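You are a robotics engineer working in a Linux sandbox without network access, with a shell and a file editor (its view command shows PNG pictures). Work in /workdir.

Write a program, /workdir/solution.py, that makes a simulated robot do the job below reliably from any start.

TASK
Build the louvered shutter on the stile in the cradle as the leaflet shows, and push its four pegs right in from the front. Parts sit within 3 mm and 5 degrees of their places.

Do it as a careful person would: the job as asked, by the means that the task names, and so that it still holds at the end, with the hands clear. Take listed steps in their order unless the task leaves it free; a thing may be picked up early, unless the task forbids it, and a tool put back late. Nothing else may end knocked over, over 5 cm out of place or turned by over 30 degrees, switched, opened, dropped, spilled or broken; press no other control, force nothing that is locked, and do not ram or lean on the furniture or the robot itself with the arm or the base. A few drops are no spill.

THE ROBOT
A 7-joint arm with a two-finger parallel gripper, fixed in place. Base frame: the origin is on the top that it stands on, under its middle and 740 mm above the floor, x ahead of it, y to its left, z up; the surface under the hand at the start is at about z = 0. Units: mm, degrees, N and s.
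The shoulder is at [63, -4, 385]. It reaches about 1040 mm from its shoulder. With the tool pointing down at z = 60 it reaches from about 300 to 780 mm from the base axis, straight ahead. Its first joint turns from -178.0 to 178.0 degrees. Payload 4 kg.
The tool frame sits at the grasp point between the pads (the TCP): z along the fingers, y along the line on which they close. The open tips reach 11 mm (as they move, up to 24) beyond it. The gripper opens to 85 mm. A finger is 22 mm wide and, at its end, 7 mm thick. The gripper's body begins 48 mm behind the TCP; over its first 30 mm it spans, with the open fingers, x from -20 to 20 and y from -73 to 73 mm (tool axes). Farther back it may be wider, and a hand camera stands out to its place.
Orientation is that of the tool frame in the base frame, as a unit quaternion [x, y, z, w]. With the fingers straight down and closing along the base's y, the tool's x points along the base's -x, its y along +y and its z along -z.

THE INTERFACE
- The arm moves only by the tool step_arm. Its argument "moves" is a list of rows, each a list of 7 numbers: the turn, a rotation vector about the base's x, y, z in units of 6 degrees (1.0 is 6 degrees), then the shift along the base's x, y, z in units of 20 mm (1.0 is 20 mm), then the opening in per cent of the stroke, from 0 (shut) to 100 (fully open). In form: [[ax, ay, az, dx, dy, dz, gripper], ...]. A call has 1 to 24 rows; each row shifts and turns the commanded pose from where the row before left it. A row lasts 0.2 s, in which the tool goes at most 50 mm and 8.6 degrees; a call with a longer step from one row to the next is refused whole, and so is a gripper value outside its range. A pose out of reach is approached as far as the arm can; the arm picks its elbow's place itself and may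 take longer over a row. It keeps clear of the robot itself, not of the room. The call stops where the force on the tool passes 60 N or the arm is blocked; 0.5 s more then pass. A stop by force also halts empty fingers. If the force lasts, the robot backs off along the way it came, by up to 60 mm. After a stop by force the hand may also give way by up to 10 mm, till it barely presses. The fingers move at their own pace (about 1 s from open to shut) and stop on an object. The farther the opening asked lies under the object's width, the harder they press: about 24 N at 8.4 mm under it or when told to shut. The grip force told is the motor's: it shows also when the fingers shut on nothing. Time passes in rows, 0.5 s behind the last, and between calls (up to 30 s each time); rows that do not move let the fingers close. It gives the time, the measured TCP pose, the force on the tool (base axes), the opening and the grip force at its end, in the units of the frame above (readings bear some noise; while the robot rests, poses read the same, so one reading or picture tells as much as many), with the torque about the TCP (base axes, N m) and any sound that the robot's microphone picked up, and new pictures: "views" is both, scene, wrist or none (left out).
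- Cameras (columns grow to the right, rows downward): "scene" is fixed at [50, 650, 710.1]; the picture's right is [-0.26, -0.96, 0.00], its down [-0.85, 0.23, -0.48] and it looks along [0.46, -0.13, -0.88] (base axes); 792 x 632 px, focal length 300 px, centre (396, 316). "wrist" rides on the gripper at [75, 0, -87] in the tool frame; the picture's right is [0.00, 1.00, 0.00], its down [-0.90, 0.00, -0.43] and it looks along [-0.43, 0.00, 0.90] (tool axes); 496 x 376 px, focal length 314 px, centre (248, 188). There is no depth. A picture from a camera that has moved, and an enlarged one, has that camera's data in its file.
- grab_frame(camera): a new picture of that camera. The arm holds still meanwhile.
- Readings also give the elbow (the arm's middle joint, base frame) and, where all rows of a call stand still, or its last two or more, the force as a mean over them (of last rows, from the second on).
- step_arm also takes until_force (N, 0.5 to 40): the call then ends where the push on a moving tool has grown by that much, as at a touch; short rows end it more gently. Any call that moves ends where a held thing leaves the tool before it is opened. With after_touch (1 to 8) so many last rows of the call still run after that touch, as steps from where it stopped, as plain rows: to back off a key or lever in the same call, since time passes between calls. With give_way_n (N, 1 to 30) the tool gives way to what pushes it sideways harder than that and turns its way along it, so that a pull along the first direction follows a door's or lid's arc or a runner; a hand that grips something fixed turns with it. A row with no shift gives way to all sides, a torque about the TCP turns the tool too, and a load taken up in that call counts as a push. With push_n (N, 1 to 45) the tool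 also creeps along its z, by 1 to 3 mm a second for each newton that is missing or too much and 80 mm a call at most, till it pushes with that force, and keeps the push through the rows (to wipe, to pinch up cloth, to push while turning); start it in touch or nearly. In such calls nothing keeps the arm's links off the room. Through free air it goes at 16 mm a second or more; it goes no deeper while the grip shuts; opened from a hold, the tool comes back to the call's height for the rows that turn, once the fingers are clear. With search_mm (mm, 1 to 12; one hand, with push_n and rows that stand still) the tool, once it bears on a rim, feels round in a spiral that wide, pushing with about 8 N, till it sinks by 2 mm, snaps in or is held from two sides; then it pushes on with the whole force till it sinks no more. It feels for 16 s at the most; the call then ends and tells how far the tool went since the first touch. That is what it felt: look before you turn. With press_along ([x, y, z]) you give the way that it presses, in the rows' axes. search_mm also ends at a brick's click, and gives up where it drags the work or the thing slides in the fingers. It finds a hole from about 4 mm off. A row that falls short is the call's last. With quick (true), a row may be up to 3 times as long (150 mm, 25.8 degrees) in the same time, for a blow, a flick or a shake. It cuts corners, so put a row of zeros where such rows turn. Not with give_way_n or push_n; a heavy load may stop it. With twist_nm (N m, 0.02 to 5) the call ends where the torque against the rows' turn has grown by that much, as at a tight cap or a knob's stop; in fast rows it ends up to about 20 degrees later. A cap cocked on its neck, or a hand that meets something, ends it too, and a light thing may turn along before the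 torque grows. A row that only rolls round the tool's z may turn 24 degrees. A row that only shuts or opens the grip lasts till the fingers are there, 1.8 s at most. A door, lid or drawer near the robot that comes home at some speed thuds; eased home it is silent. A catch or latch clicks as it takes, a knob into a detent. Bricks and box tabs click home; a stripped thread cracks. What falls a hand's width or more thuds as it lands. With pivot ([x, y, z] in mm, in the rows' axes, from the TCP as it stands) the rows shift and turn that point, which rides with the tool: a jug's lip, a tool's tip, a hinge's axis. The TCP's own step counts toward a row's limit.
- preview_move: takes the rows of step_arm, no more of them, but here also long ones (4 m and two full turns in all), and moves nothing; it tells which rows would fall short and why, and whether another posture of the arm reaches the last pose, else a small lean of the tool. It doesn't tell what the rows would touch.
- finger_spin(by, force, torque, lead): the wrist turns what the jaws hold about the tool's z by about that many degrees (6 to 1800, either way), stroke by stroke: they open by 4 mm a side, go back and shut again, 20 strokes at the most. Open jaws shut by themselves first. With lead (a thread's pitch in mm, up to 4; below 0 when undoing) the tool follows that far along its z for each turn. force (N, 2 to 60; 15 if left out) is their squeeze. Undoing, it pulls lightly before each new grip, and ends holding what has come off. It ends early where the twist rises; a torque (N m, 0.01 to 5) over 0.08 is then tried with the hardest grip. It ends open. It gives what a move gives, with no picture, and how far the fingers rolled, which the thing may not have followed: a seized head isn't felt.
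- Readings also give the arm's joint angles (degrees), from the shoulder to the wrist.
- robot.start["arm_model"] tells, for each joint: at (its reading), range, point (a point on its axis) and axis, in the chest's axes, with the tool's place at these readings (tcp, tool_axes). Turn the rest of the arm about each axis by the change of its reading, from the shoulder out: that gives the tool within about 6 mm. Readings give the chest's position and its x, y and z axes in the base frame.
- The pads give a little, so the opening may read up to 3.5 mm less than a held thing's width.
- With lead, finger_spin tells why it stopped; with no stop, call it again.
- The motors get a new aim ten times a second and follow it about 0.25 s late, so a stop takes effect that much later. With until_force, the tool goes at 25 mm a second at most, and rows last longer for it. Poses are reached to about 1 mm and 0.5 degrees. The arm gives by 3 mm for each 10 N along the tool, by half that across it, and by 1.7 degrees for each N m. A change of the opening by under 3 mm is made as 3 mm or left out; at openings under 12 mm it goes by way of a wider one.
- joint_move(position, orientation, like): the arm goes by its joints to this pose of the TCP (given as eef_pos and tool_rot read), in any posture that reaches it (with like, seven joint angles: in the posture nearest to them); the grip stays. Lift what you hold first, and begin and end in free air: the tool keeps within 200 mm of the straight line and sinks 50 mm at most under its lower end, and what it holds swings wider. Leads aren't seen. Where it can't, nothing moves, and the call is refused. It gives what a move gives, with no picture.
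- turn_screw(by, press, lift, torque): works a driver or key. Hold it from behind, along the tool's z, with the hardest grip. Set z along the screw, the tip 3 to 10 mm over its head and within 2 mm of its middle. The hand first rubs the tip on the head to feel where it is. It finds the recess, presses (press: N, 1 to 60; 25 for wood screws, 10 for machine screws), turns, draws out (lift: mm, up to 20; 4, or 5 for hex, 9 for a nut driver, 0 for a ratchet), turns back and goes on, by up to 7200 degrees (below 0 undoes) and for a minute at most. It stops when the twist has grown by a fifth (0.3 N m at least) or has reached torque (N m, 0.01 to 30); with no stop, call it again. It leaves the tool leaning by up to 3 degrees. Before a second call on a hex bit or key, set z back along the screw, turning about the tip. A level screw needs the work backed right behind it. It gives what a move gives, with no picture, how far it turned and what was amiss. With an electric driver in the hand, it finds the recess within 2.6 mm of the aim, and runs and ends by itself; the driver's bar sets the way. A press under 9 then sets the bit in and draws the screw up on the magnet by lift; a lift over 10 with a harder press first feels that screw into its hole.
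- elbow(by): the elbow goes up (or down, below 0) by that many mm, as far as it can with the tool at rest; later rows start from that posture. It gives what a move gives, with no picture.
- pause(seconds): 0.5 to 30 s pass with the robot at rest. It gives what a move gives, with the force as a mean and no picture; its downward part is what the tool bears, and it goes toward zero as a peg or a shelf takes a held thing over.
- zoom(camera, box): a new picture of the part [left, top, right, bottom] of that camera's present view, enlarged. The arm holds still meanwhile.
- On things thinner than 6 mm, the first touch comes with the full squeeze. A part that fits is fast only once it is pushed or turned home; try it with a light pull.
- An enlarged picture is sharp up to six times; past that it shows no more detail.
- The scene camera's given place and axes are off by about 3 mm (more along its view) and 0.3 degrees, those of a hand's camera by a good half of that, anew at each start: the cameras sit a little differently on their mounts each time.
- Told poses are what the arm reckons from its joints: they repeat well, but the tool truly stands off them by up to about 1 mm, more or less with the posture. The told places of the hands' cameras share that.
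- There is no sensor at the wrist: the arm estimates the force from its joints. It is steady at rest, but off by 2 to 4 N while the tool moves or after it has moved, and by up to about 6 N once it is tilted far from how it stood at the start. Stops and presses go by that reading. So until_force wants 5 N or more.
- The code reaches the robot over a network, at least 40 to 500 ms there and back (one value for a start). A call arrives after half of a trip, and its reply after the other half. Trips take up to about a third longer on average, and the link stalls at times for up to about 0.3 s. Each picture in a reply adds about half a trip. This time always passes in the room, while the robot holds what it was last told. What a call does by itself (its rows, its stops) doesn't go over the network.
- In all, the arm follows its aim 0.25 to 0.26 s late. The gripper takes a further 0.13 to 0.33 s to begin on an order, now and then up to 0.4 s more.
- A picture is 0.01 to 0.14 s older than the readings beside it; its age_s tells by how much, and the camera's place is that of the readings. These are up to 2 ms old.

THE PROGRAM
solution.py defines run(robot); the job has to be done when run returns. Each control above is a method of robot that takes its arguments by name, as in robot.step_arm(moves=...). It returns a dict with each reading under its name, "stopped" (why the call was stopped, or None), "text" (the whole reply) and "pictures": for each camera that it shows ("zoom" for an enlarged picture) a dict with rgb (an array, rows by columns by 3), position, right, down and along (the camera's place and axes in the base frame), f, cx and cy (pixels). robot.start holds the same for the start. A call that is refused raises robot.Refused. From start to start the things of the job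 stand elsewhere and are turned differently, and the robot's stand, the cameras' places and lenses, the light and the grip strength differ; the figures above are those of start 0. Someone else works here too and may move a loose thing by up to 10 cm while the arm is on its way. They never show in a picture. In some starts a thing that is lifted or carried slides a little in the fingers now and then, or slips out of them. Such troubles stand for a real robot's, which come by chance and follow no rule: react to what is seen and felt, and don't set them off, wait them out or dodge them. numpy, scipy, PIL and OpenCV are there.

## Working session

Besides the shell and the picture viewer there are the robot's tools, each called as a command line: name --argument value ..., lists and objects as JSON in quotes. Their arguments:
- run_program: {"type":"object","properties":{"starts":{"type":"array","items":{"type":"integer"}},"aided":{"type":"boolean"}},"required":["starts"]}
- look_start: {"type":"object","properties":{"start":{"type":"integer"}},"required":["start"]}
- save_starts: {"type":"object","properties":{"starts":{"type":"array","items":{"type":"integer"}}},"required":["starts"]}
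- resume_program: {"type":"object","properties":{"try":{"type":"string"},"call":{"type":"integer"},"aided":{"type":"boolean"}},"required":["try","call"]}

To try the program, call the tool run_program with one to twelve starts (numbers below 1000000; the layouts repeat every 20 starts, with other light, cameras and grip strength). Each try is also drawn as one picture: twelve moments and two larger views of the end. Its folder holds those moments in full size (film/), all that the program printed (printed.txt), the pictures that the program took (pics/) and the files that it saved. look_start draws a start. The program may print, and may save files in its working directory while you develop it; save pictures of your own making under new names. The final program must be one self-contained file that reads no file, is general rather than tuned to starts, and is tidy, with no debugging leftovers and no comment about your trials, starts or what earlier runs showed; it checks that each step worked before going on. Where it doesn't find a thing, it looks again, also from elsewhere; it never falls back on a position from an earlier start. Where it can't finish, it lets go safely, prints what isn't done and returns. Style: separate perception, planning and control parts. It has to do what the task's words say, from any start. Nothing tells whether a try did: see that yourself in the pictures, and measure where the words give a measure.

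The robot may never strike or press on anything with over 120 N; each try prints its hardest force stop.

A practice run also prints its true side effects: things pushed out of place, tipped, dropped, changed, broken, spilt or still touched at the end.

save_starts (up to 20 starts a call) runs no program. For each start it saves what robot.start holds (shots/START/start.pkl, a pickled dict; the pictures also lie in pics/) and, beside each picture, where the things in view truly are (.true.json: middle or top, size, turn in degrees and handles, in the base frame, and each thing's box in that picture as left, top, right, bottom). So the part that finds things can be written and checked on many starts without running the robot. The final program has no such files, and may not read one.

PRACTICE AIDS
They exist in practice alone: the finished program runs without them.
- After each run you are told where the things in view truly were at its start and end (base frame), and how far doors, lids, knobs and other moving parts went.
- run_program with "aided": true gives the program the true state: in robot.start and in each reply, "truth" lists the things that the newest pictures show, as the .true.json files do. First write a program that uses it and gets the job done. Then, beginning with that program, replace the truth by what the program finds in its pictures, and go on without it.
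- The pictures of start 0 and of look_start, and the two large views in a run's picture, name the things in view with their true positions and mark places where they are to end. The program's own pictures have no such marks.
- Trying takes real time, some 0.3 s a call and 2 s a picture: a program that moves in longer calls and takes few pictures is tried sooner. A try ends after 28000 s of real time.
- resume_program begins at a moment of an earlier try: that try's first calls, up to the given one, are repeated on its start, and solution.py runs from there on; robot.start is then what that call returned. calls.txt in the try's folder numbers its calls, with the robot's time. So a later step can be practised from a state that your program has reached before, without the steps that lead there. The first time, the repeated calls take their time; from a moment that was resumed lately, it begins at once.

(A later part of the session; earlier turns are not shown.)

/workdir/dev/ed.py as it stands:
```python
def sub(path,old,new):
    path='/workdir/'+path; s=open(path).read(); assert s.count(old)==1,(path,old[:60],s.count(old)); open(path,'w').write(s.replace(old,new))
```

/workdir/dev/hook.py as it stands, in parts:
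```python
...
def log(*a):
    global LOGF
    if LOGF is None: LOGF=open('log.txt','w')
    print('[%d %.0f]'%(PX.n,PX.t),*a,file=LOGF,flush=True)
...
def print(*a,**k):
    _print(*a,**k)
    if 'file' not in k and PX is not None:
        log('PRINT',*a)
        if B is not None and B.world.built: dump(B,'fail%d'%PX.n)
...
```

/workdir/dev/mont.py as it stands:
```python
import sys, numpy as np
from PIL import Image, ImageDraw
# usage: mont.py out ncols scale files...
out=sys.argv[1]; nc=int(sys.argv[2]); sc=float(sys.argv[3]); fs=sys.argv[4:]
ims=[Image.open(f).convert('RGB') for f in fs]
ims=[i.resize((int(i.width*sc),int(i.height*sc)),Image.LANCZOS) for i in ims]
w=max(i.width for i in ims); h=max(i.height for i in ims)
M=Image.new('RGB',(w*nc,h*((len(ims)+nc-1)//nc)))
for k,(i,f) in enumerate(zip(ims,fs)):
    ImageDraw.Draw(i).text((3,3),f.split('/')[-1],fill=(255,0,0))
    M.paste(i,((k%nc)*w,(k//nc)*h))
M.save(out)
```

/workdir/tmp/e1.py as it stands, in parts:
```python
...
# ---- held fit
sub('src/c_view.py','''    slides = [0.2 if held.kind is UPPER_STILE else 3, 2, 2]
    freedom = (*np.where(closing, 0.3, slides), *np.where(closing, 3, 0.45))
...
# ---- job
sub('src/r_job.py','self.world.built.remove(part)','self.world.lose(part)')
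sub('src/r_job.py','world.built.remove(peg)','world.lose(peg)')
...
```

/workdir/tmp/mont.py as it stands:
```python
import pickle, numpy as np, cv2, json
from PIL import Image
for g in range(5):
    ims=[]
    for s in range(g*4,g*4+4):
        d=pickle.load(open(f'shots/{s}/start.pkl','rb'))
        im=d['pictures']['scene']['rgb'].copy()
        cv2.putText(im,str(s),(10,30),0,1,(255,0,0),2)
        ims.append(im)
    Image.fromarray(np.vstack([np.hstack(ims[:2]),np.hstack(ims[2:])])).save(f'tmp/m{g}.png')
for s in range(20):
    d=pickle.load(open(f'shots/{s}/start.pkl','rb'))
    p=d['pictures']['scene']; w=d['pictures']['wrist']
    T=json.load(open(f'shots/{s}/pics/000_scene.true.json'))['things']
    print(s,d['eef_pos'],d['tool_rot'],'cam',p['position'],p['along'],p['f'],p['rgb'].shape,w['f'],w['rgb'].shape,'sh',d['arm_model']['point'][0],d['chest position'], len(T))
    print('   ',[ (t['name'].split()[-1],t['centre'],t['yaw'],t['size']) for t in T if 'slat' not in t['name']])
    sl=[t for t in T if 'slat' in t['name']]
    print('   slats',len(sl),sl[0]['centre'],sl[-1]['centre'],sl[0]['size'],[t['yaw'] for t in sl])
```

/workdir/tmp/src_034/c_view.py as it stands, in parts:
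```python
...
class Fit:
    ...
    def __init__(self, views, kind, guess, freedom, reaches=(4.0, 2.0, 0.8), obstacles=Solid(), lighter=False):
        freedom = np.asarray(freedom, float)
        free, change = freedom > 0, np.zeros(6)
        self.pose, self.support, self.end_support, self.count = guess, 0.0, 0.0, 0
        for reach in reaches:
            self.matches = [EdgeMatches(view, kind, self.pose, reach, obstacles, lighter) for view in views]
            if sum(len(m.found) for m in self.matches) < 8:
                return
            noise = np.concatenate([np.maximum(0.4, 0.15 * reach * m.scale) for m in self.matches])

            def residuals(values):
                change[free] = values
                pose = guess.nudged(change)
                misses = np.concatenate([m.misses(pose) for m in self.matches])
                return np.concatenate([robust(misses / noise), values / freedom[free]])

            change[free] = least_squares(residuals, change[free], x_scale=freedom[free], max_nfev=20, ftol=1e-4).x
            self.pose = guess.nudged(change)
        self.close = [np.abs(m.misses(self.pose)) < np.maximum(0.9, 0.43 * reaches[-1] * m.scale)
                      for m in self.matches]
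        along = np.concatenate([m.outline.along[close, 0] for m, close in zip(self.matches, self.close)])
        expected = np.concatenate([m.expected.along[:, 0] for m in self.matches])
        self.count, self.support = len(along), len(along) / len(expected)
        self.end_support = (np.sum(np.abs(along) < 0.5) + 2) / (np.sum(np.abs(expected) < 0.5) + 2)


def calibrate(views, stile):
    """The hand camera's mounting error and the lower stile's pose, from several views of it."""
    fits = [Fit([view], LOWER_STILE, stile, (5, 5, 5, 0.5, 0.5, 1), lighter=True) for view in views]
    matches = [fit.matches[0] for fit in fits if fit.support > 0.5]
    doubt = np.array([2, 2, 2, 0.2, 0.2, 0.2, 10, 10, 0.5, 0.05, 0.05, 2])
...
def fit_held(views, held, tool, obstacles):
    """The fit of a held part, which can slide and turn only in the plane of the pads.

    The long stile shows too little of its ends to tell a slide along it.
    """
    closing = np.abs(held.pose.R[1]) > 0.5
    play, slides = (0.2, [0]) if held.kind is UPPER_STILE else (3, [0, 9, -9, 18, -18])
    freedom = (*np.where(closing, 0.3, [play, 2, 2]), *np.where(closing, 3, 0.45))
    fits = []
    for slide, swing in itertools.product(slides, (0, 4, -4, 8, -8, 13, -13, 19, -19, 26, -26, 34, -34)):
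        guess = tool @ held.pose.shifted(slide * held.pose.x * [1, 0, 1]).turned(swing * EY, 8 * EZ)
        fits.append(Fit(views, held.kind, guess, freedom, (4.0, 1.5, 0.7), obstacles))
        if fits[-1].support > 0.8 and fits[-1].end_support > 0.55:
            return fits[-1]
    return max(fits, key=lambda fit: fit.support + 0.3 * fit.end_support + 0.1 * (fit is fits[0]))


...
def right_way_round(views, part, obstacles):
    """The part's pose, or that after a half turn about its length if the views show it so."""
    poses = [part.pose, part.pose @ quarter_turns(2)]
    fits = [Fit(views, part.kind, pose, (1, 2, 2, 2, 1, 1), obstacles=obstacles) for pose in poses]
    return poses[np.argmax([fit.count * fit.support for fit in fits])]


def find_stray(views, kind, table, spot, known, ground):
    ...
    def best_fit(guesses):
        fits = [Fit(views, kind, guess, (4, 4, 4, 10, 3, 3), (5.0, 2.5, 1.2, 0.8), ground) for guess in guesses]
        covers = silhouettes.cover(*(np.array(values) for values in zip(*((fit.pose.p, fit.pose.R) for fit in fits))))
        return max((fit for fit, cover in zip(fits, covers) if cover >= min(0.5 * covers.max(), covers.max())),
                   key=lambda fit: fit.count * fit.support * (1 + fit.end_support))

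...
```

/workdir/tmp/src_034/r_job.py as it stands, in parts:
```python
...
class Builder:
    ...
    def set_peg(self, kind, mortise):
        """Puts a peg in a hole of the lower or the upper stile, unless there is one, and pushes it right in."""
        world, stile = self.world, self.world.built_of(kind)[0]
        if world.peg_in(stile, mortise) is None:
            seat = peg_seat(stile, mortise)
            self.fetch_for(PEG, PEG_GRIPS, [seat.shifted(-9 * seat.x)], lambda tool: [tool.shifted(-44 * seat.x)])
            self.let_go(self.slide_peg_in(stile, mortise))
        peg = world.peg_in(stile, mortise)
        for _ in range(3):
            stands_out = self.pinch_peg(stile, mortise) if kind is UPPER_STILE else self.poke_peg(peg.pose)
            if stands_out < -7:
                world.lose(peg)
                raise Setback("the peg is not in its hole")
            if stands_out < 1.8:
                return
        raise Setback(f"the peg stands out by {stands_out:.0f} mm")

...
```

run_program --starts '[38,39,40,41,44,45,48,50]'

```text
start 38: the program ran to its end; ended at 1941 s after 927 calls; force stops 0; side effects: none; picture: runs/035_start38/film.png
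truly, at the start (base frame, mm): upper shutter stile middle [168.0, -366.0, 18.0], turned 140.0 degrees; tenoned shutter rail middle [749.0, 68.0, 15.0], turned 52.0 degrees; tenoned shutter rail middle [830.0, 203.0, 15.0], turned 70.0 degrees; louver slat middle [309.0, -382.0, 15.0], turned 44.0 degrees; louver slat middle [324.0, -316.0, 15.0], turned 48.0 degrees; louver slat middle [374.0, -272.0, 15.0], turned 51.0 degrees; louver slat middle [413.0, -218.0, 15.0], turned 49.0 degrees; louver slat middle [465.0, -194.0, 15.0], turned 43.0 degrees; louver slat middle [516.0, -154.0, 15.0], turned 41.0 degrees; louver slat middle [572.0, -108.0, 15.0], turned 49.0 degrees; louver slat middle [600.0, -62.0, 15.0], turned 45.0 degrees; louver slat middle [647.0, -36.0, 15.0], turned 45.0 degrees; louver slat middle [705.0, 9.0, 15.0], turned 46.0 degrees; square walnut peg middle [571.0, 178.0, 8.0], turned 82.0 degrees; square walnut peg middle [482.0, 224.0, 8.0], turned -98.0 degrees; square walnut peg middle [601.0, 241.0, 8.0], turned 75.0 degrees
truly, at the end (base frame, mm): upper shutter stile middle [406.0, -39.0, 196.0], turned -135.0 degrees; tenoned shutter rail middle [528.0, 83.0, 116.0], turned 45.0 degrees; tenoned shutter rail middle [285.0, -160.0, 116.0], turned 45.0 degrees; louver slat middle [314.0, -131.0, 116.0], turned -100.0 degrees; louver slat middle [376.0, -69.0, 116.0], turned 80.0 degrees; louver slat middle [355.0, -90.0, 116.0], turned 80.0 degrees; louver slat middle [335.0, -110.0, 116.0], turned 80.0 degrees; louver slat middle [499.0, 54.0, 116.0], turned -100.0 degrees; louver slat middle [397.0, -49.0, 116.0], turned -100.0 degrees; louver slat middle [438.0, -8.0, 116.0], turned -100.0 degrees; louver slat middle [458.0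, 13.0, 116.0], turned -100.0 degrees; louver slat middle [417.0, -29.0, 116.0], turned -100.0 degrees; louver slat middle [479.0, 33.0, 116.0], turned -100.0 degrees; square walnut peg middle [292.0, -167.0, 37.0], turned -45.0 degrees; square walnut peg middle [535.0, 75.0, 195.0], turned 45.0 degrees; square walnut peg middle [535.0, 76.0, 37.0], turned 45.0 degrees
slat 1: the slat slipped out of the fingers (injected)
slat 1: the slat slipped out of the fingers (injected)
slat 4: the slat slipped out of the fingers
slat 6: the slat slipped out of the fingers (injected)
slat 6: the slat slipped out of the fingers
slat 6: the slat slipped out of the fingers
slat 9: the slat slipped out of the fingers (injected)
slat 9: the slat slipped out of the fingers
upper stile: the upper stile slipped out of the fingers
peg 1: the peg slipped out of the fingers (injected)
calls 927 time 1940.6

start 39: the program ran to its end; ended at 2571 s after 1154 calls; force stops 0; side effects: shutter slat0 on the floor; picture: runs/035_start39/film.png
truly, at the start (base frame, mm): upper shutter stile middle [48.0, -283.0, 18.0], turned 139.0 degrees; tenoned shutter rail middle [728.0, 118.0, 15.0], turned 44.0 degrees; tenoned shutter rail middle [786.0, 206.0, 15.0], turned 71.0 degrees; louver slat middle [254.0, -338.0, 15.0], turned 52.0 degrees; louver slat middle [316.0, -297.0, 15.0], turned 41.0 degrees; louver slat middle [342.0, -243.0, 15.0], turned 46.0 degrees; louver slat middle [380.0, -187.0, 15.0], turned 38.0 degrees; louver slat middle [444.0, -170.0, 15.0], turned 44.0 degrees; louver slat middle [467.0, -108.0, 15.0], turned 48.0 degrees; louver slat middle [512.0, -75.0, 15.0], turned 44.0 degrees; louver slat middle [561.0, -32.0, 15.0], turned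 43.0 degrees; louver slat middle [596.0, 22.0, 15.0], turned 40.0 degrees; louver slat middle [683.0, 68.0, 15.0], turned 54.0 degrees; square walnut peg middle [567.0, 206.0, 8.0], turned 28.0 degrees; square walnut peg middle [451.0, 218.0, 8.0], turned 28.0 degrees; square walnut peg middle [614.0, 278.0, 8.0], turned 66.0 degrees
truly, at the end (base frame, mm): upper shutter stile middle [46.0, -285.0, 18.0], turned 138.0 degrees; tenoned shutter rail middle [493.0, 118.0, 116.0], turned 45.0 degrees; tenoned shutter rail middle [250.0, -125.0, 116.0], turned 45.0 degrees; louver slat middle [306.0, -210.0, -737.0], turned -153.0 degrees; louver slat middle [299.0, -75.0, 116.0], turned 80.0 degrees; louver slat middle [316.0, -54.0, 116.0], turned -100.0 degrees; louver slat middle [337.0, -33.0, 116.0], turned -100.0 degrees; louver slat middle [275.0, -95.0, 116.0], turned -100.0 degrees; louver slat middle [358.0, -13.0, 116.0], turned 80.0 degrees; louver slat middle [385.0, 7.0, 116.0], turned -100.0 degrees; louver slat middle [405.0, 27.0, 116.0], turned -100.0 degrees; louver slat middle [420.0, 48.0, 116.0], turned 80.0 degrees; louver slat middle [443.0, 68.0, 116.0], turned -100.0 degrees; square walnut peg middle [567.0, 206.0, 8.0], turned 28.0 degrees; square walnut peg middle [451.0, 218.0, 8.0], turned 28.0 degrees; square walnut peg middle [614.0, 278.0, 8.0], turned 66.0 degrees
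rail 1: the rail slipped out of the fingers (injected)
rail 1: the rail slipped out of the fingers (injected)
slat 2: the upper stile is not where it was
slat 2: the slat slipped out of the fingers (injected)
slat 2: the slat slipped out of the fingers (injected)
slat 4: the slat slipped out of the fingers (injected)
slat 10: no slat is to be seen
slat 10: no slat is to be seen
slat 10: no slat is to be seen
slat 10: no slat is to be seen
slat 10: no slat is to be seen
slat 10: no slat is to be seen
slat 10: no slat is to be seen
slat 10: no slat is to be seen
slat 10: no slat is to be seen
slat 10: no slat is to be seen
FAILED at slat 10
calls 1154 time 2570.8

start 40: the program ran to its end; ended at 1620 s after 764 calls; force stops 0; side effects: none; picture: runs/035_start40/film.png
truly, at the start (base frame, mm): upper shutter stile middle [213.0, -181.0, 18.0], turned -170.0 degrees; tenoned shutter rail middle [408.0, 538.0, 15.0], turned 112.0 degrees; tenoned shutter rail middle [399.0, 676.0, 15.0], turned 77.0 degrees; louver slat middle [396.0, -91.0, 15.0], turned 93.0 degrees; louver slat middle [429.0, -23.0, 15.0], turned 88.0 degrees; louver slat middle [418.0, 30.0, 15.0], turned 90.0 degrees; louver slat middle [420.0, 95.0, 15.0], turned 90.0 degrees; louver slat middle [396.0, 146.0, 15.0], turned 90.0 degrees; louver slat middle [399.0, 209.0, 15.0], turned 86.0 degrees; louver slat middle [410.0, 265.0, 15.0], turned 88.0 degrees; louver slat middle [405.0, 337.0, 15.0], turned 93.0 degrees; louver slat middle [418.0, 390.0, 15.0], turned 92.0 degrees; louver slat middle [418.0, 450.0, 15.0], turned 89.0 degrees; square walnut peg middle [277.0, 477.0, 8.0], turned -82.0 degrees; square walnut peg middle [253.0, 550.0, 8.0], turned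 103.0 degrees; square walnut peg middle [236.0, 638.0, 8.0], turned 85.0 degrees
truly, at the end (base frame, mm): upper shutter stile middle [265.0, 210.0, 196.0], turned -90.0 degrees; tenoned shutter rail middle [265.0, 39.0, 116.0], turned 90.0 degrees; tenoned shutter rail middle [265.0, 382.0, 116.0], turned 90.0 degrees; louver slat middle [265.0, 80.0, 116.0], turned 125.0 degrees; louver slat middle [265.0, 109.0, 116.0], turned -55.0 degrees; louver slat middle [265.0, 138.0, 116.0], turned -55.0 degrees; louver slat middle [265.0, 167.0, 116.0], turned -55.0 degrees; louver slat middle [265.0, 196.0, 116.0], turned -55.0 degrees; louver slat middle [265.0, 225.0, 116.0], turned -55.0 degrees; louver slat middle [265.0, 254.0, 116.0], turned -55.0 degrees; louver slat middle [265.0, 283.0, 116.0], turned 125.0 degrees; louver slat middle [265.0, 312.0, 116.0], turned -55.0 degrees; louver slat middle [265.0, 341.0, 116.0], turned -55.0 degrees; square walnut peg middle [275.0, 382.0, 195.0], turned 90.0 degrees; square walnut peg middle [275.0, 38.0, 37.0], turned 90.0 degrees; square walnut peg middle [275.0, 382.0, 37.0], turned -90.0 degrees
rail 2: the rail slipped out of the fingers (injected)
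slat 1: the slat slipped out of the fingers (injected)
slat 3: the slat slipped out of the fingers (injected)
slat 7: the slat slipped out of the fingers (injected)
slat 9: the slat slipped out of the fingers (injected)
peg 1: the peg slipped out of the fingers (injected)
peg 2: the peg slipped out of the fingers (injected)
calls 764 time 1620.0

start 41: the program ran to its end; ended at 1756 s after 864 calls; force stops 0; side effects: none; picture: runs/035_start41/film.png
truly, at the start (base frame, mm): upper shutter stile middle [10.0, -273.0, 18.0], turned 128.0 degrees; tenoned shutter rail middle [694.0, 165.0, 15.0], turned 40.0 degrees; tenoned shutter rail middle [751.0, 241.0, 15.0], turned 53.0 degrees; louver slat middle [227.0, -310.0, 15.0], turned 45.0 degrees; louver slat middle [269.0, -239.0, 15.0], turned 46.0 degrees; louver slat middle [317.0, -204.0, 15.0], turned 45.0 degrees; louver slat middle [340.0, -150.0, 15.0], turned 45.0 degrees; louver slat middle [411.0, -132.0, 15.0], turned 43.0 degrees; louver slat middle [448.0, -83.0, 15.0], turned 45.0 degrees; louver slat middle [479.0, -32.0, 15.0], turned 46.0 degrees; louver slat middle [540.0, -2.0, 15.0], turned 42.0 degrees; louver slat middle [572.0, 47.0, 15.0], turned 42.0 degrees; louver slat middle [641.0, 107.0, 15.0], turned 51.0 degrees; square walnut peg middle [548.0, 203.0, 8.0], turned -145.0 degrees; square walnut peg middle [547.0, 300.0, 8.0], turned 25.0 degrees; square walnut peg middle [605.0, 267.0, 8.0], turned 39.0 degrees
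truly, at the end (base frame, mm): upper shutter stile middle [336.0, 32.0, 196.0], turned -135.0 degrees; tenoned shutter rail middle [458.0, 154.0, 116.0], turned 45.0 degrees; tenoned shutter rail middle [214.0, -90.0, 116.0], turned -135.0 degrees; louver slat middle [244.0, -60.0, 116.0], turned -100.0 degrees; louver slat middle [264.0, -40.0, 116.0], turned -100.0 degrees; louver slat middle [285.0, -19.0, 116.0], turned -100.0 degrees; louver slat middle [305.0, 2.0, 116.0], turned -100.0 degrees; louver slat middle [326.0, 22.0, 116.0], turned -100.0 degrees; louver slat middle [346.0, 42.0, 116.0], turned -100.0 degrees; louver slat middle [387.0, 83.0, 116.0], turned 80.0 degrees; louver slat middle [367.0, 63.0, 116.0], turned 80.0 degrees; louver slat middle [408.0, 104.0, 116.0], turned 80.0 degrees; louver slat middle [428.0, 125.0, 116.0], turned -100.0 degrees; square walnut peg middle [221.0, -97.0, 195.0], turned 135.0 degrees; square walnut peg middle [465.0, 146.0, 37.0], turned 45.0 degrees; square walnut peg middle [222.0, -97.0, 37.0], turned -135.0 degrees
rail 1: the rail slipped out of the fingers (injected)
slat 7: the slat slipped out of the fingers (injected)
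slat 7: the slat slipped out of the fingers (injected)
slat 9: the slat slipped out of the fingers
slat 9: the slat slipped out of the fingers (injected)
peg 1: the peg slipped out of the fingers
peg 3: the peg slipped out of the fingers (injected)
peg 3: the peg slipped out of the fingers (injected)
peg 4: the peg is not in its hole
calls 864 time 1755.9

start 44: the program ran to its end; ended at 1658 s after 863 calls; force stops 0; side effects: none; picture: runs/035_start44/film.png
truly, at the start (base frame, mm): upper shutter stile middle [286.0, -146.0, 18.0], turned 170.0 degrees; tenoned shutter rail middle [458.0, 601.0, 15.0], turned 102.0 degrees; tenoned shutter rail middle [478.0, 691.0, 15.0], turned 87.0 degrees; louver slat middle [396.0, -47.0, 12.0], turned 87.0 degrees; louver slat middle [479.0, 20.0, 15.0], turned 100.0 degrees; louver slat middle [468.0, 80.0, 15.0], turned 90.0 degrees; louver slat middle [490.0, 144.0, 15.0], turned 94.0 degrees; louver slat middle [476.0, 203.0, 15.0], turned 90.0 degrees; louver slat middle [489.0, 252.0, 15.0], turned 89.0 degrees; louver slat middle [476.0, 324.0, 15.0], turned 85.0 degrees; louver slat middle [468.0, 380.0, 15.0], turned 90.0 degrees; louver slat middle [467.0, 435.0, 15.0], turned 90.0 degrees; louver slat middle [472.0, 498.0, 15.0], turned 91.0 degrees; square walnut peg middle [226.0, 433.0, 8.0], turned -69.0 degrees; square walnut peg middle [339.0, 493.0, 8.0], turned 99.0 degrees; square walnut peg middle [235.0, 631.0, 8.0], turned 113.0 degrees
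truly, at the end (base frame, mm): upper shutter stile middle [315.0, 260.0, 196.0], turned -90.0 degrees; tenoned shutter rail middle [315.0, 88.0, 116.0], turned 90.0 degrees; tenoned shutter rail middle [314.0, 432.0, 116.0], turned 90.0 degrees; louver slat middle [315.0, 129.0, 116.0], turned -55.0 degrees; louver slat middle [315.0, 159.0, 116.0], turned -55.0 degrees; louver slat middle [315.0, 187.0, 116.0], turned -55.0 degrees; louver slat middle [315.0, 216.0, 116.0], turned -55.0 degrees; louver slat middle [315.0, 361.0, 116.0], turned -55.0 degrees; louver slat middle [315.0, 391.0, 116.0], turned -55.0 degrees; louver slat middle [315.0, 245.0, 116.0], turned -55.0 degrees; louver slat middle [315.0, 275.0, 116.0], turned -55.0 degrees; louver slat middle [315.0, 304.0, 116.0], turned -55.0 degrees; louver slat middle [315.0, 332.0, 116.0], turned -55.0 degrees; square walnut peg middle [326.0, 88.0, 195.0], turned 90.0 degrees; square walnut peg middle [325.0, 432.0, 195.0], turned 90.0 degrees; square walnut peg middle [325.0, 432.0, 37.0], turned 90.0 degrees
rail 2: the rail slipped out of the fingers (injected)
slat 9: the slat slipped out of the fingers (injected)
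peg 1: the peg slipped out of the fingers (injected)
peg 2: the peg slipped out of the fingers (injected)
checking the pegs: the peg is not in its hole
calls 863 time 1658.2

start 45: the program ran to its end; ended at 1634 s after 718 calls; force stops 0; side effects: none; picture: runs/035_start45/film.png
truly, at the start (base frame, mm): upper shutter stile middle [-1.0, -242.0, 18.0], turned 142.0 degrees; tenoned shutter rail middle [660.0, 146.0, 15.0], turned 41.0 degrees; tenoned shutter rail middle [745.0, 235.0, 15.0], turned 13.0 degrees; louver slat middle [216.0, -334.0, 13.0], turned 59.0 degrees; louver slat middle [237.0, -254.0, 15.0], turned 45.0 degrees; louver slat middle [306.0, -228.0, 15.0], turned 39.0 degrees; louver slat middle [347.0, -144.0, 15.0], turned 47.0 degrees; louver slat middle [399.0, -118.0, 15.0], turned 42.0 degrees; louver slat middle [429.0, -68.0, 15.0], turned 45.0 degrees; louver slat middle [474.0, -31.0, 15.0], turned 44.0 degrees; louver slat middle [538.0, -14.0, 15.0], turned 44.0 degrees; louver slat middle [578.0, 49.0, 15.0], turned 51.0 degrees; louver slat middle [614.0, 93.0, 15.0], turned 44.0 degrees; square walnut peg middle [401.0, 242.0, 8.0], turned 69.0 degrees; square walnut peg middle [425.0, 282.0, 8.0], turned 38.0 degrees; square walnut peg middle [521.0, 220.0, 8.0], turned 67.0 degrees
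truly, at the end (base frame, mm): upper shutter stile middle [336.0, 32.0, 196.0], turned -135.0 degrees; tenoned shutter rail middle [215.0, -90.0, 116.0], turned 45.0 degrees; tenoned shutter rail middle [458.0, 154.0, 116.0], turned -135.0 degrees; louver slat middle [244.0, -60.0, 116.0], turned -100.0 degrees; louver slat middle [264.0, -40.0, 116.0], turned -100.0 degrees; louver slat middle [285.0, -19.0, 116.0], turned -100.0 degrees; louver slat middle [306.0, 1.0, 116.0], turned -100.0 degrees; louver slat middle [326.0, 22.0, 116.0], turned 80.0 degrees; louver slat middle [347.0, 42.0, 116.0], turned -100.0 degrees; louver slat middle [388.0, 83.0, 116.0], turned 80.0 degrees; louver slat middle [367.0, 63.0, 116.0], turned -100.0 degrees; louver slat middle [428.0, 124.0, 116.0], turned -100.0 degrees; louver slat middle [408.0, 104.0, 116.0], turned 80.0 degrees; square walnut peg middle [222.0, -97.0, 195.0], turned 45.0 degrees; square walnut peg middle [465.0, 147.0, 195.0], turned 45.0 degrees; square walnut peg middle [222.0, -97.0, 37.0], turned -135.0 degrees
rail 2: the rail slipped out of the fingers (injected)
slat 5: the slat slipped out of the fingers (injected)
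slat 5: the slat slipped out of the fingers (injected)
peg 1: the peg slipped out of the fingers (injected)
calls 718 time 1633.2

start 48: the program ran to its end; ended at 2158 s after 1069 calls; force stops 0; side effects: none; picture: runs/035_start48/film.png
truly, at the start (base frame, mm): upper shutter stile middle [112.0, -325.0, 18.0], turned 135.0 degrees; tenoned shutter rail middle [743.0, 104.0, 15.0], turned 58.0 degrees; tenoned shutter rail middle [826.0, 208.0, 15.0], turned 43.0 degrees; louver slat middle [257.0, -315.0, 13.0], turned 53.0 degrees; louver slat middle [333.0, -294.0, 15.0], turned 46.0 degrees; louver slat middle [403.0, -290.0, 15.0], turned 44.0 degrees; louver slat middle [440.0, -233.0, 15.0], turned 43.0 degrees; louver slat middle [464.0, -176.0, 15.0], turned 40.0 degrees; louver slat middle [525.0, -152.0, 15.0], turned 48.0 degrees; louver slat middle [561.0, -107.0, 15.0], turned 45.0 degrees; louver slat middle [581.0, -51.0, 15.0], turned 43.0 degrees; louver slat middle [639.0, -20.0, 15.0], turned 44.0 degrees; louver slat middle [674.0, 37.0, 15.0], turned 33.0 degrees; square walnut peg middle [595.0, 163.0, 8.0], turned -46.0 degrees; square walnut peg middle [629.0, 207.0, 8.0], turned 41.0 degrees; square walnut peg middle [683.0, 280.0, 8.0], turned 49.0 degrees
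truly, at the end (base frame, mm): upper shutter stile middle [407.0, -39.0, 196.0], turned -135.0 degrees; tenoned shutter rail middle [285.0, -161.0, 116.0], turned 45.0 degrees; tenoned shutter rail middle [529.0, 83.0, 116.0], turned 45.0 degrees; louver slat middle [499.0, 53.0, 116.0], turned -100.0 degrees; louver slat middle [356.0, -90.0, 116.0], turned -100.0 degrees; louver slat middle [335.0, -111.0, 116.0], turned 80.0 degrees; louver slat middle [314.0, -132.0, 116.0], turned -100.0 degrees; louver slat middle [376.0, -70.0, 116.0], turned -100.0 degrees; louver slat middle [397.0, -49.0, 116.0], turned -100.0 degrees; louver slat middle [417.0, -29.0, 116.0], turned 80.0 degrees; louver slat middle [438.0, -8.0, 116.0], turned 80.0 degrees; louver slat middle [458.0, 12.0, 116.0], turned 80.0 degrees; louver slat middle [479.0, 33.0, 116.0], turned 80.0 degrees; square walnut peg middle [293.0, -168.0, 195.0], turned 45.0 degrees; square walnut peg middle [293.0, -168.0, 37.0], turned 45.0 degrees; square walnut peg middle [536.0, 75.0, 37.0], turned -135.0 degrees
rail 1: the rail slipped out of the fingers (injected)
slat 1: the slat is not where it was
slat 2: the slat slipped out of the fingers (injected)
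slat 3: the slat slipped out of the fingers
slat 4: the slat slipped out of the fingers (injected)
slat 6: the slat slipped out of the fingers (injected)
slat 6: the slat slipped out of the fingers (injected)
slat 7: the slat slipped out of the fingers
slat 7: the slat slipped out of the fingers
upper stile: the upper stile slipped out of the fingers (injected)
peg 2: the peg slipped out of the fingers (injected)
peg 2: the peg slipped out of the fingers (injected)
peg 2: the peg is not where it was
peg 2: the peg slipped out of the fingers (injected)
peg 4: the peg is not in its hole
calls 1069 time 2157.8

start 50: the program ran to its end; ended at 2403 s after 1167 calls; force stops 0; side effects: none; picture: runs/035_start50/film.png
truly, at the start (base frame, mm): upper shutter stile middle [178.0, -199.0, 18.0], turned -169.0 degrees; tenoned shutter rail middle [417.0, 575.0, 15.0], turned 97.0 degrees; tenoned shutter rail middle [386.0, 710.0, 15.0], turned 86.0 degrees; louver slat middle [351.0, -72.0, 12.0], turned 113.0 degrees; louver slat middle [402.0, 28.0, 15.0], turned 87.0 degrees; louver slat middle [418.0, 80.0, 15.0], turned 90.0 degrees; louver slat middle [421.0, 133.0, 15.0], turned 95.0 degrees; louver slat middle [438.0, 210.0, 15.0], turned 91.0 degrees; louver slat middle [435.0, 265.0, 15.0], turned 93.0 degrees; louver slat middle [431.0, 324.0, 15.0], turned 93.0 degrees; louver slat middle [418.0, 380.0, 15.0], turned 90.0 degrees; louver slat middle [413.0, 441.0, 15.0], turned 91.0 degrees; louver slat middle [423.0, 493.0, 15.0], turned 89.0 degrees; square walnut peg middle [166.0, 493.0, 8.0], turned -68.0 degrees; square walnut peg middle [227.0, 586.0, 8.0], turned 59.0 degrees; square walnut peg middle [165.0, 632.0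, 8.0], turned 97.0 degrees
truly, at the end (base frame, mm): upper shutter stile middle [265.0, 260.0, 196.0], turned -90.0 degrees; tenoned shutter rail middle [265.0, 88.0, 116.0], turned 90.0 degrees; tenoned shutter rail middle [265.0, 432.0, 116.0], turned -90.0 degrees; louver slat middle [265.0, 159.0, 116.0], turned -55.0 degrees; louver slat middle [265.0, 361.0, 116.0], turned -55.0 degrees; louver slat middle [265.0, 187.0, 116.0], turned -55.0 degrees; louver slat middle [265.0, 216.0, 116.0], turned -55.0 degrees; louver slat middle [265.0, 245.0, 116.0], turned -55.0 degrees; louver slat middle [265.0, 274.0, 116.0], turned -55.0 degrees; louver slat middle [265.0, 304.0, 116.0], turned -55.0 degrees; louver slat middle [265.0, 332.0, 116.0], turned -55.0 degrees; louver slat middle [265.0, 391.0, 116.0], turned -55.0 degrees; louver slat middle [265.0, 129.0, 116.0], turned -55.0 degrees; square walnut peg middle [275.0, 432.0, 195.0], turned -90.0 degrees; square walnut peg middle [275.0, 88.0, 37.0], turned 90.0 degrees; square walnut peg middle [275.0, 432.0, 37.0], turned 90.0 degrees
rail 1: the rail slipped out of the fingers (injected)
rail 2: the rail slipped out of the fingers (injected)
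rail 2: the rail slipped out of the fingers (injected)
rail 2: the rail slipped out of the fingers (injected)
slat 1: the slat slipped out of the fingers (injected)
slat 6: the slat slipped out of the fingers (injected)
slat 9: the slat slipped out of the fingers (injected)
upper stile: the upper stile slipped out of the fingers (injected)
peg 1: the peg slipped out of the fingers (injected)
peg 1: the fingers missed the peg
peg 3: the peg slipped out of the fingers (injected)
peg 3: the peg slipped out of the fingers (injected)
peg 3: the peg slipped out of the fingers (injected)
peg 3: the peg is not in its hole
calls 1167 time 2403.2
```

```bash
cd /workdir; grep LAYOUT tmp/dry_b.txt | tr '\n' ';'; echo; for s in 41 44 48 50; do echo == $s; grep -B13 "not in its hole" runs/035_start$s/log.txt | sed 's/  */ /g;s/upper stile/US/' | cut -c1-110 ; done
```

```text
LAYOUT 0 FAILED slat 10 63s 649;LAYOUT 1 OK 81s 714;LAYOUT 2 OK 44s 610;LAYOUT 3 OK 96s 753;LAYOUT 4 OK 91s 861;LAYOUT 5 OK 70s 686;LAYOUT 6 OK 55s 677;LAYOUT 7 OK 63s 783;LAYOUT 8 FAILED peg 2 58s 613;LAYOUT 9 OK 46s 628;LAYOUT 10 OK 45s 679;LAYOUT 11 OK 57s 713;LAYOUT 12 OK 74s 921;LAYOUT 13 OK 64s 755;LAYOUT 14 OK 63s 772;LAYOUT 15 OK 67s 974;LAYOUT 16 OK 74s 725;LAYOUT 17 OK 69s 763;LAYOUT 18 OK 74s 962;LAYOUT 19 OK 68s 838;
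== 41
[788 1613] ===== peg 4
[793 1623] fit lying peg [-0.42 0.11 -0. ] rv [0. 0. 0.77] sup 0.95 end 0.96 n 84
[794 1626] feel 0.9 err [-0.2 -0.1 0.7] F [-1. -2.1 2.3] T [0.28, -0.44, 0.13]
[795 1627] opening 0 -> 16.0 grip 25.5
[798 1632] fit held peg [-2.27 -0. -8.23] rv [-0.12 34.33 0.06] sup 1.00 end 1.00 n 8
[798 1632] fit built US [ 0.41 -0.49 0.09] rv [-0. -0. -0.] sup 0.95 end 1.00 n 19
[801 1637] feel -0.0 err [0.2 0.4 0.3] F [-0.9 -0.4 1.3] T [-0.02, -0.52, -0.12]
[802 1639] feel 0.6 err [0.8 0.3 1.6] F [ 0.4 -3.5 5.5] T [0.12, -0.5, -0.2]
[803 1640] opening 21.0 -> 20.9 grip 0.0
[808 1651] feel -0.3 err [ 0.1 0.1 -0.7] F [-0.8 -0.3 0.4] T [0.1, -0.29, 0.28]
[809 1653] opening 0 -> 30.0 grip 25.7
[810 1655] opening 85.0 -> 85.3 grip 0.1
[811 1656] pinch -18.0
[811 1656] PRINT peg 4: the peg is not in its hole
== 44
[749 1454] gap 1.0
[753 1462] feel 1.4 err [ 0.7 -0.8 0.6] F [ 4.8 -1.5 0.1] T [0.24, 0.36, -0.11]
[754 1462] poke -6.6
[758 1469] fit built lower stile [-0.92 -1.21 0.25] rv [0. 0. 0.03] sup 0.97 end 1.00 n 29
[758 1469] gap 1.2
[762 1474] fit built lower stile [-0.05 -0.24 0.56] rv [ 0. -0. 0.05] sup 0.73 end 0.62 n 19
[762 1474] gap inf
[766 1480] fit built US [-1.17 -0.15 -1.88] rv [ 0. -0. 0.04] sup 1.00 end 1.00 n 77
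[766 1480] gap 0.9
[768 1483] fit built US [ 0.38 0.76 -2.23] rv [ 0. 0. -0.04] sup 0.90 end 0.81 n 63
[768 1483] gap 1.1
[772 1491] feel 0.9 err [1.2 0.8 1.3] F [ 5.4 -2. 1. ] T [0.29, 0.33, -0.09]
[773 1491] poke -7.1
[773 1491] PRINT checking the pegs: the peg is not in its hole
== 48
[993 2018] fit lying peg [-1.68 -0.2 -0. ] rv [0. 0. 0.04] sup 0.98 end 1.00 n 86
[994 2020] feel 0.2 err [0. 0.7 0.7] F [0.8 0.4 1.1] T [-0.36, 0.13, 0.05]
[995 2022] opening 0 -> 16.0 grip 40.3
[999 2027] fit held peg [ 4.49 -0. -14.01] rv [-0.15 32.15 0.08] sup 1.00 end 1.00 n 12
[999 2027] fit built US [ 0.41 -0.25 0.38] rv [-0. -0. -0.] sup 0.95 end 1.00 n 20
[1002 2032] feel -0.5 err [ 0.1 0.7 -0.3] F [ 3.9 -0.4 1.4] T [-0.27, 0.24, 0.46]
[1003 2034] feel 0.6 err [0.7 0.4 0.1] F [ 5.2 -1.2 1.3] T [-0.23, 0.37, 0.44]
[1004 2035] SOUND heard: thud
[1004 2035] opening 21.0 -> 20.8 grip 0.0
[1008 2045] feel -0.4 err [ 0.2 0. -0.4] F [0.3 0.4 2.1] T [-0.24, 0.08, 0.09]
[1009 2047] opening 0 -> 30.0 grip 40.8
[1010 2049] opening 85.0 -> 85.2 grip 0.2
[1011 2050] pinch -18.0
[1011 2050] PRINT peg 4: the peg is not in its hole
== 50
[1027 2116] fit lying peg [-1.49 -0.39 0.92] rv [-2.19 -0.79 0.18] sup 0.99 end 1.00 n 89
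[1028 2119] feel -0.9 err [-0.2 0.1 -0.7] F [-2.2 0.2 -1.5] T [0.01, -0.1, -0.1]
[1029 2121] opening 0 -> 15.8 grip 32.9
[1033 2131] fit held peg [-2.23 -0. -8.86] rv [-0.08 34.51 0.04] sup 1.00 end 1.00 n 8
[1033 2131] fit built US [-0.59 -1.02 0.2 ] rv [-0. 0. 0.02] sup 0.90 end 1.00 n 18
[1036 2135] feel 0.6 err [-0.3 1.1 -0.3] F [-2.7 1. -2.1] T [0.03, 0.11, 0.12]
[1037 2137] feel 0.8 err [0.5 0.2 0.9] F [-2.2 1.9 -2.6] T [0.01, 0.32, 0.16]
[1038 2138] SOUND heard: thud
[1038 2138] opening 21.0 -> 20.9 grip 0.2
[1043 2147] feel 0.1 err [ 0.1 0.6 -0.2] F [-3. 0.6 -0.2] T [-0.17, -0.16, 0.15]
[1044 2149] opening 0 -> 29.9 grip 32.6
[1045 2151] opening 85.0 -> 85.3 grip 0.1
[1046 2152] pinch -18.1
[1046 2152] PRINT peg 3: the peg is not in its hole
```

```bash
cd /workdir; grep -E "PRINT|INJECT|stray|survey|dragplan|=====" runs/035_start39/log.txt | sed 's/  */ /g;s/upper stile/US/;s/array//g' | cut -c1-150 | head -44
```

```text
[0 0] ===== finding the parts
[21 52] ===== rail 1
[30 86] INJECT rail at [ -41. -166. 130.]
[33 91] PRINT rail 1: the rail slipped out of the fingers (injected)
[53 134] stray rail [ 404. -126. 27.] 3 ('[ 403.66 -125.86 31.55] rv [-12.95 2.98 -51.54]', ([ 0.62, -0.78, 0.05]), ([0.14, 0.17, 0.97]))
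[59 161] stray slat [ 466. -206. 10.] 3 ('[ 434.1 -182.33 15.18] rv [ 0.89 -1. -40.43]', ([ 0.76, -0.65, 0.01]), ([-0.02, -0.01, 1. ]))
[59 161] survey [('rail', [404.0, -126.0, 32.0]), ('slat', [434.0, -182.0, 15.0])] missing []
[67 194] INJECT rail at [-177. -95. 172.]
[70 199] PRINT rail 1: the rail slipped out of the fingers (injected)
[87 239] stray rail [ 131. -305. 15.] 3 ('[ 130.18 -304.87 15. ] rv [ 0. 0. -44.34]', ([ 0.72, -0.7 , 0. ]), ([0., 0., 1.]))
[93 263] stray slat [ 244. -332. 15.] 3 ('[ 243.93 -332.82 14.74] rv [ 0. 0. 142.72]', ([-0.8 , 0.61, 0. ]), ([0., 0., 1.]))
[93 263] survey [('slat', [434.0, -182.0, 15.0]), ('rail', [130.0, -305.0, 15.0]), ('slat', [244.0, -333.0, 15.0])] missing []
[112 300] ===== rail 2
[112 300] dragplan rail (([ 130., -305., 54.]), ([ 0., 0., -1.]), ([ 0., 34., -0.]))
[128 331] stray rail [ 130. -271. 15.] 3 ('[ 130.07 -272.19 14.96] rv [ -0.79 -1.48 133.71]', ([-0.69, 0.72, -0. ]), ([-0.02, -0.01, 1. ]))
[163 410] ===== slat 1
[198 473] ===== slat 2
[209 489] PRINT slat 2: the US is not where it was
[240 550] stray US [ 46. -284. 0.] 3 ('[ 45.29 -285.81 18. ] rv [ 0. 0. 138.18]', ([-0.75, 0.67, 0. ]), ([0., 0., 1.]))
[249 574] stray peg [620. 262. 8.] 3 None
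[259 601] stray peg [370. -5. 36.] 3 None
[285 656] stray peg [704. 354. 8.] 3 None
[295 680] stray peg [370. -5. 36.] 3 None
[295 680] survey [('US', [45.0, -286.0, 18.0])] missing ['peg']
[311 715] INJECT slat at [-115. -160. 211.]
[314 721] PRINT slat 2: the slat slipped out of the fingers (injected)
[332 761] stray slat [ 393. -172. 0.] 3 None
[338 779] stray peg [704. 354. 8.] 3 ('[704.72 354.6 8. ] rv [ -0. -0. -101.17]', ([-0.19, -0.98, 0. ]), ([0., 0., 1.]))
[359 833] stray slat [ 393. -172. 0.] 3 None
[359 833] survey [('US', [45.0, -286.0, 18.0]), ('peg', [705.0, 355.0, 8.0])] missing ['slat']
[383 890] INJECT slat at [-96. -30. 217.]
[386 896] PRINT slat 2: the slat slipped out of the fingers (injected)
[405 935] stray slat [313. -92. 0.] 3 ('[297.24 -92.74 116.77] rv [ 7.3 73.21 -9.35]', ([ 0.28, -0.05, -0.96]), ([ 0.94, -0.19, 0.28]))
[413 955] stray slat [313. -92. 0.] 3 None
[433 1000] stray slat [313. -92. 0.] 3 ('[253. -73.34 80.59] rv [-37.09 -66.88 -38.66]', ([ 0.25, -0.14, 0.96]), ([-0.6 , 0.76, 0.26]))
[443 1022] stray slat [313. -92. 0.] 3 ('[297.34 -92.6 116.94] rv [ 7.29 73.16 -9.38]', ([ 0.28, -0.05, -0.96]), ([ 0.94, -0.19, 0.29]))
[443 1022] survey [('US', [45.0, -286.0, 18.0]), ('peg', [705.0, 355.0, 8.0]), ('slat', [253.0, -73.0, 81.0]), ('slat', [297.0, -93.0, 117.0])] missin
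[478 1093] ===== slat 3
[515 1160] ===== slat 4
[523 1177] INJECT slat at [-453. -121. 55.]
[526 1182] PRINT slat 4: the slat slipped out of the fingers (injected)
[545 1223] stray slat [ 156. -387. 39.] 3 ('[ 155.75 -386.5 39. ] rv [ 0. 0. 48.21]', ([0.67, 0.75, 0. ]), ([0., 0., 1.]))
[551 1246] stray slat [ 157. -386. 0.] 3 None
[573 1299] stray slat [ 157. -386. 0.] 3 None
```

```bash
cd /workdir; grep -H "fit held" runs/035_*/log.txt | python3 -c "
import sys,re,numpy as np
for l in sys.stdin:
    m=re.search(r'\] fit held (\w+)[ a-z]*\[(.*?)\] rv \[(.*?)\] sup ([\d.]+) end ([\d.]+) n (\d+)',l)
    p=np.array(m[2].split(),float); r=np.array(m[3].split(),float)
    if float(m[4])<0.75 or np.linalg.norm(r)>7 or np.linalg.norm(p)>7: print(re.sub(' +',' ',l.strip()[9:]).replace('/log.txt',''))
"; grep -h "poke\|pinch" runs/035_*/log.txt runs/030_*/log.txt | awk '{print $3,$4}' | sort -k1,1 -k2,2n | awk '{a[$1]=a[$1]" "$2} END{for(k in a) print k,a[k]}'; python3 dev/mont.py tmp/m.png 4 0.7 runs/035_start41/f798_held* runs/035_start48/f999_held* runs/035_start50/f1033_held* runs/035_start41/f798_built*
```

```text
start38:[178 394] fit held slat [ -4.28 -0.1 -23.61] rv [-0.03 24.84 -0.01] sup 0.90 end 1.00 n 56
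start38:[245 509] fit held slat [ -0.83 -0.61 -12.78] rv [ 0.18 16.93 0.05] sup 0.99 end 0.98 n 94
start41:[197 407] fit held slat [ -1.82 -0.39 -24.18] rv [ 0.49 26.65 0.25] sup 0.82 end 0.63 n 79
start41:[798 1632] fit held peg [-2.27 -0. -8.23] rv [-0.12 34.33 0.06] sup 1.00 end 1.00 n 8
start44:[631 1245] fit held peg [-6.27 0. -4.34] rv [-0.07 26.42 0.04] sup 1.00 end 1.00 n 8
start44:[638 1254] fit held peg [ 5.78 -0.02 -5.83] rv [ 0.03 12.07 0.02] sup 0.90 end 0.83 n 35
start44:[645 1262] fit held peg [ 5.32 0.39 13.66] rv [ -0.03 -38.55 0.59] sup 0.57 end 0.71 n 24
start48:[999 2027] fit held peg [ 4.49 -0. -14.01] rv [-0.15 32.15 0.08] sup 1.00 end 1.00 n 12
start50:[1033 2131] fit held peg [-2.23 -0. -8.86] rv [-0.08 34.51 0.04] sup 1.00 end 1.00 n 8
poke  -7.1 -6.6 -6.3 -3.2 -3.2 -3.2 -2.6 -2.5 -2.1 -2.0 -1.9 -1.9 -1.8 -1.6 -1.6 -1.6 -1.5 -1.5 -1.4 -1.2 -1.2 -1.1 -1.0 -1.0 -0.9 -0.8 -0.8 -0.8 -0.6 -0.5 -0.2 0.4 0.6
pinch  -18.1 -18.0 -18.0 -0.6 -0.5 -0.5 -0.5 -0.5 -0.5 -0.5 -0.5 -0.5 -0.5 -0.5 -0.5 -0.4 -0.4 -0.4 -0.4 -0.4 -0.4 -0.4 -0.4 -0.4 -0.4 -0.4 -0.4 -0.4 -0.4 -0.3 -0.3 -0.3
```

View /workdir/tmp/m.png

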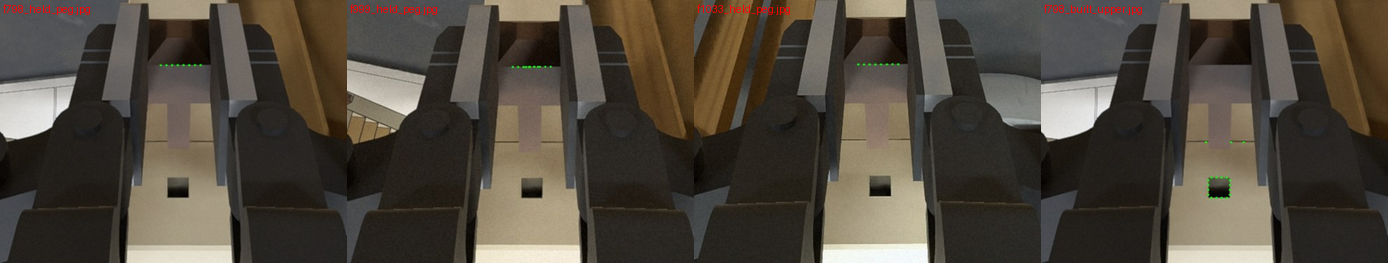

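```bash
cd /workdir; export OMP_NUM_THREADS=1; python3 - <<'E'
import sys; sys.path.insert(0,'dev')
from ed import sub
sub('src/c_view.py','''        if fits[-1].support > 0.8 and fits[-1].end_support > 0.55:
            return fits[-1]
    return max(fits, key=lambda fit: fit.support + 0.3 * fit.end_support + 0.1 * (fit is fits[0]))
''','''        best = max(fits, key=lambda fit: fit.merit * (1.2 if fit is fits[0] else 1))
        if best.support > 0.8 and best.end_support > 0.55:
            break
    return best
''')
sub('src/c_view.py','key=lambda fit: fit.count * fit.support * (1 + fit.end_support))','key=lambda fit: fit.merit)')
sub('src/c_view.py','''(np.sum(np.abs(expected) < 0.5) + 2)
''','''(np.sum(np.abs(expected) < 0.5) + 2)

    @property
    def merit(self):
        """A measure by which to choose between fits to the same pictures."""
        return self.count * self.support * (1 + self.end_support)
''')
sub('src/c_view.py','np.argmax([fit.count * fit.support for fit in fits])','np.argmax([fit.merit for fit in fits])')
sub('src/r_job.py','if stands_out < -7:','if stands_out < -5:')
E
cat dev/ck.py | cut -c1-250; ls runs/035_start41/pics | tail -5; head -c 600 runs/035_start41/pics/$(ls runs/035_start41/pics | grep json | tail -1); sed -n 1,40p src/c_view.py | grep -A14 "^class View"; tail -2 runs/035_start41/calls.txt | cut -c1-200
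```

```text
exec(open('/workdir/dev/env.py').read())
def load_ck(path):
    d=pickle.load(open(path,'rb')); w=World(); parts=lambda L:[Part(KINDS[n],Pose(*p)) for n,p in L]
    w.fixtures={k:Solid(*v) for k,v in d['fix'].items() if k!='table'}; w.loose=parts(d['loose']); w.built=parts(d['built']); w.stile=Pose(*d['stile']); w.table_outline=d['outline']
    pl=Planner(Kinematics(d['start']),w)
    return d,w,pl,Handling(pl)
921_zoom.png
923_zoom.json
923_zoom.png
925_wrist.json
925_wrist.png
{"position": [407.4, -39.7, 559.8], "right": [-0.1072, -0.9942, 0.0003], "down": [-0.9898, 0.1068, 0.0939], "along": [-0.0934, 0.0098, -0.9955], "f": 314.3, "cx": 248.0, "cy": 188.0, "age_s": 0.101}class View:
    """A picture with its camera, corrected by the camera's measured mounting error."""

    NEAREST = 10.0

    def __init__(self, picture, mount=Pose(), hand=Solid()):
        self.rgb = np.asarray(picture["rgb"], np.float32)
        self.channels = self.rgb @ CHANNELS.T
        self.told = Pose(picture["position"], axes_from(picture["along"], np.asarray(picture["down"])))
        self.camera = self.told @ mount
        self.f = picture["f"]
        self.centre = np.array([picture["cx"], picture["cy"]])
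        self.size = np.array(self.rgb.shape[1::-1])
        self.clear = self.free_of(hand.grown(1.5))

852 1755.9 s joint_move
853 1756.0 s grab_frame
```

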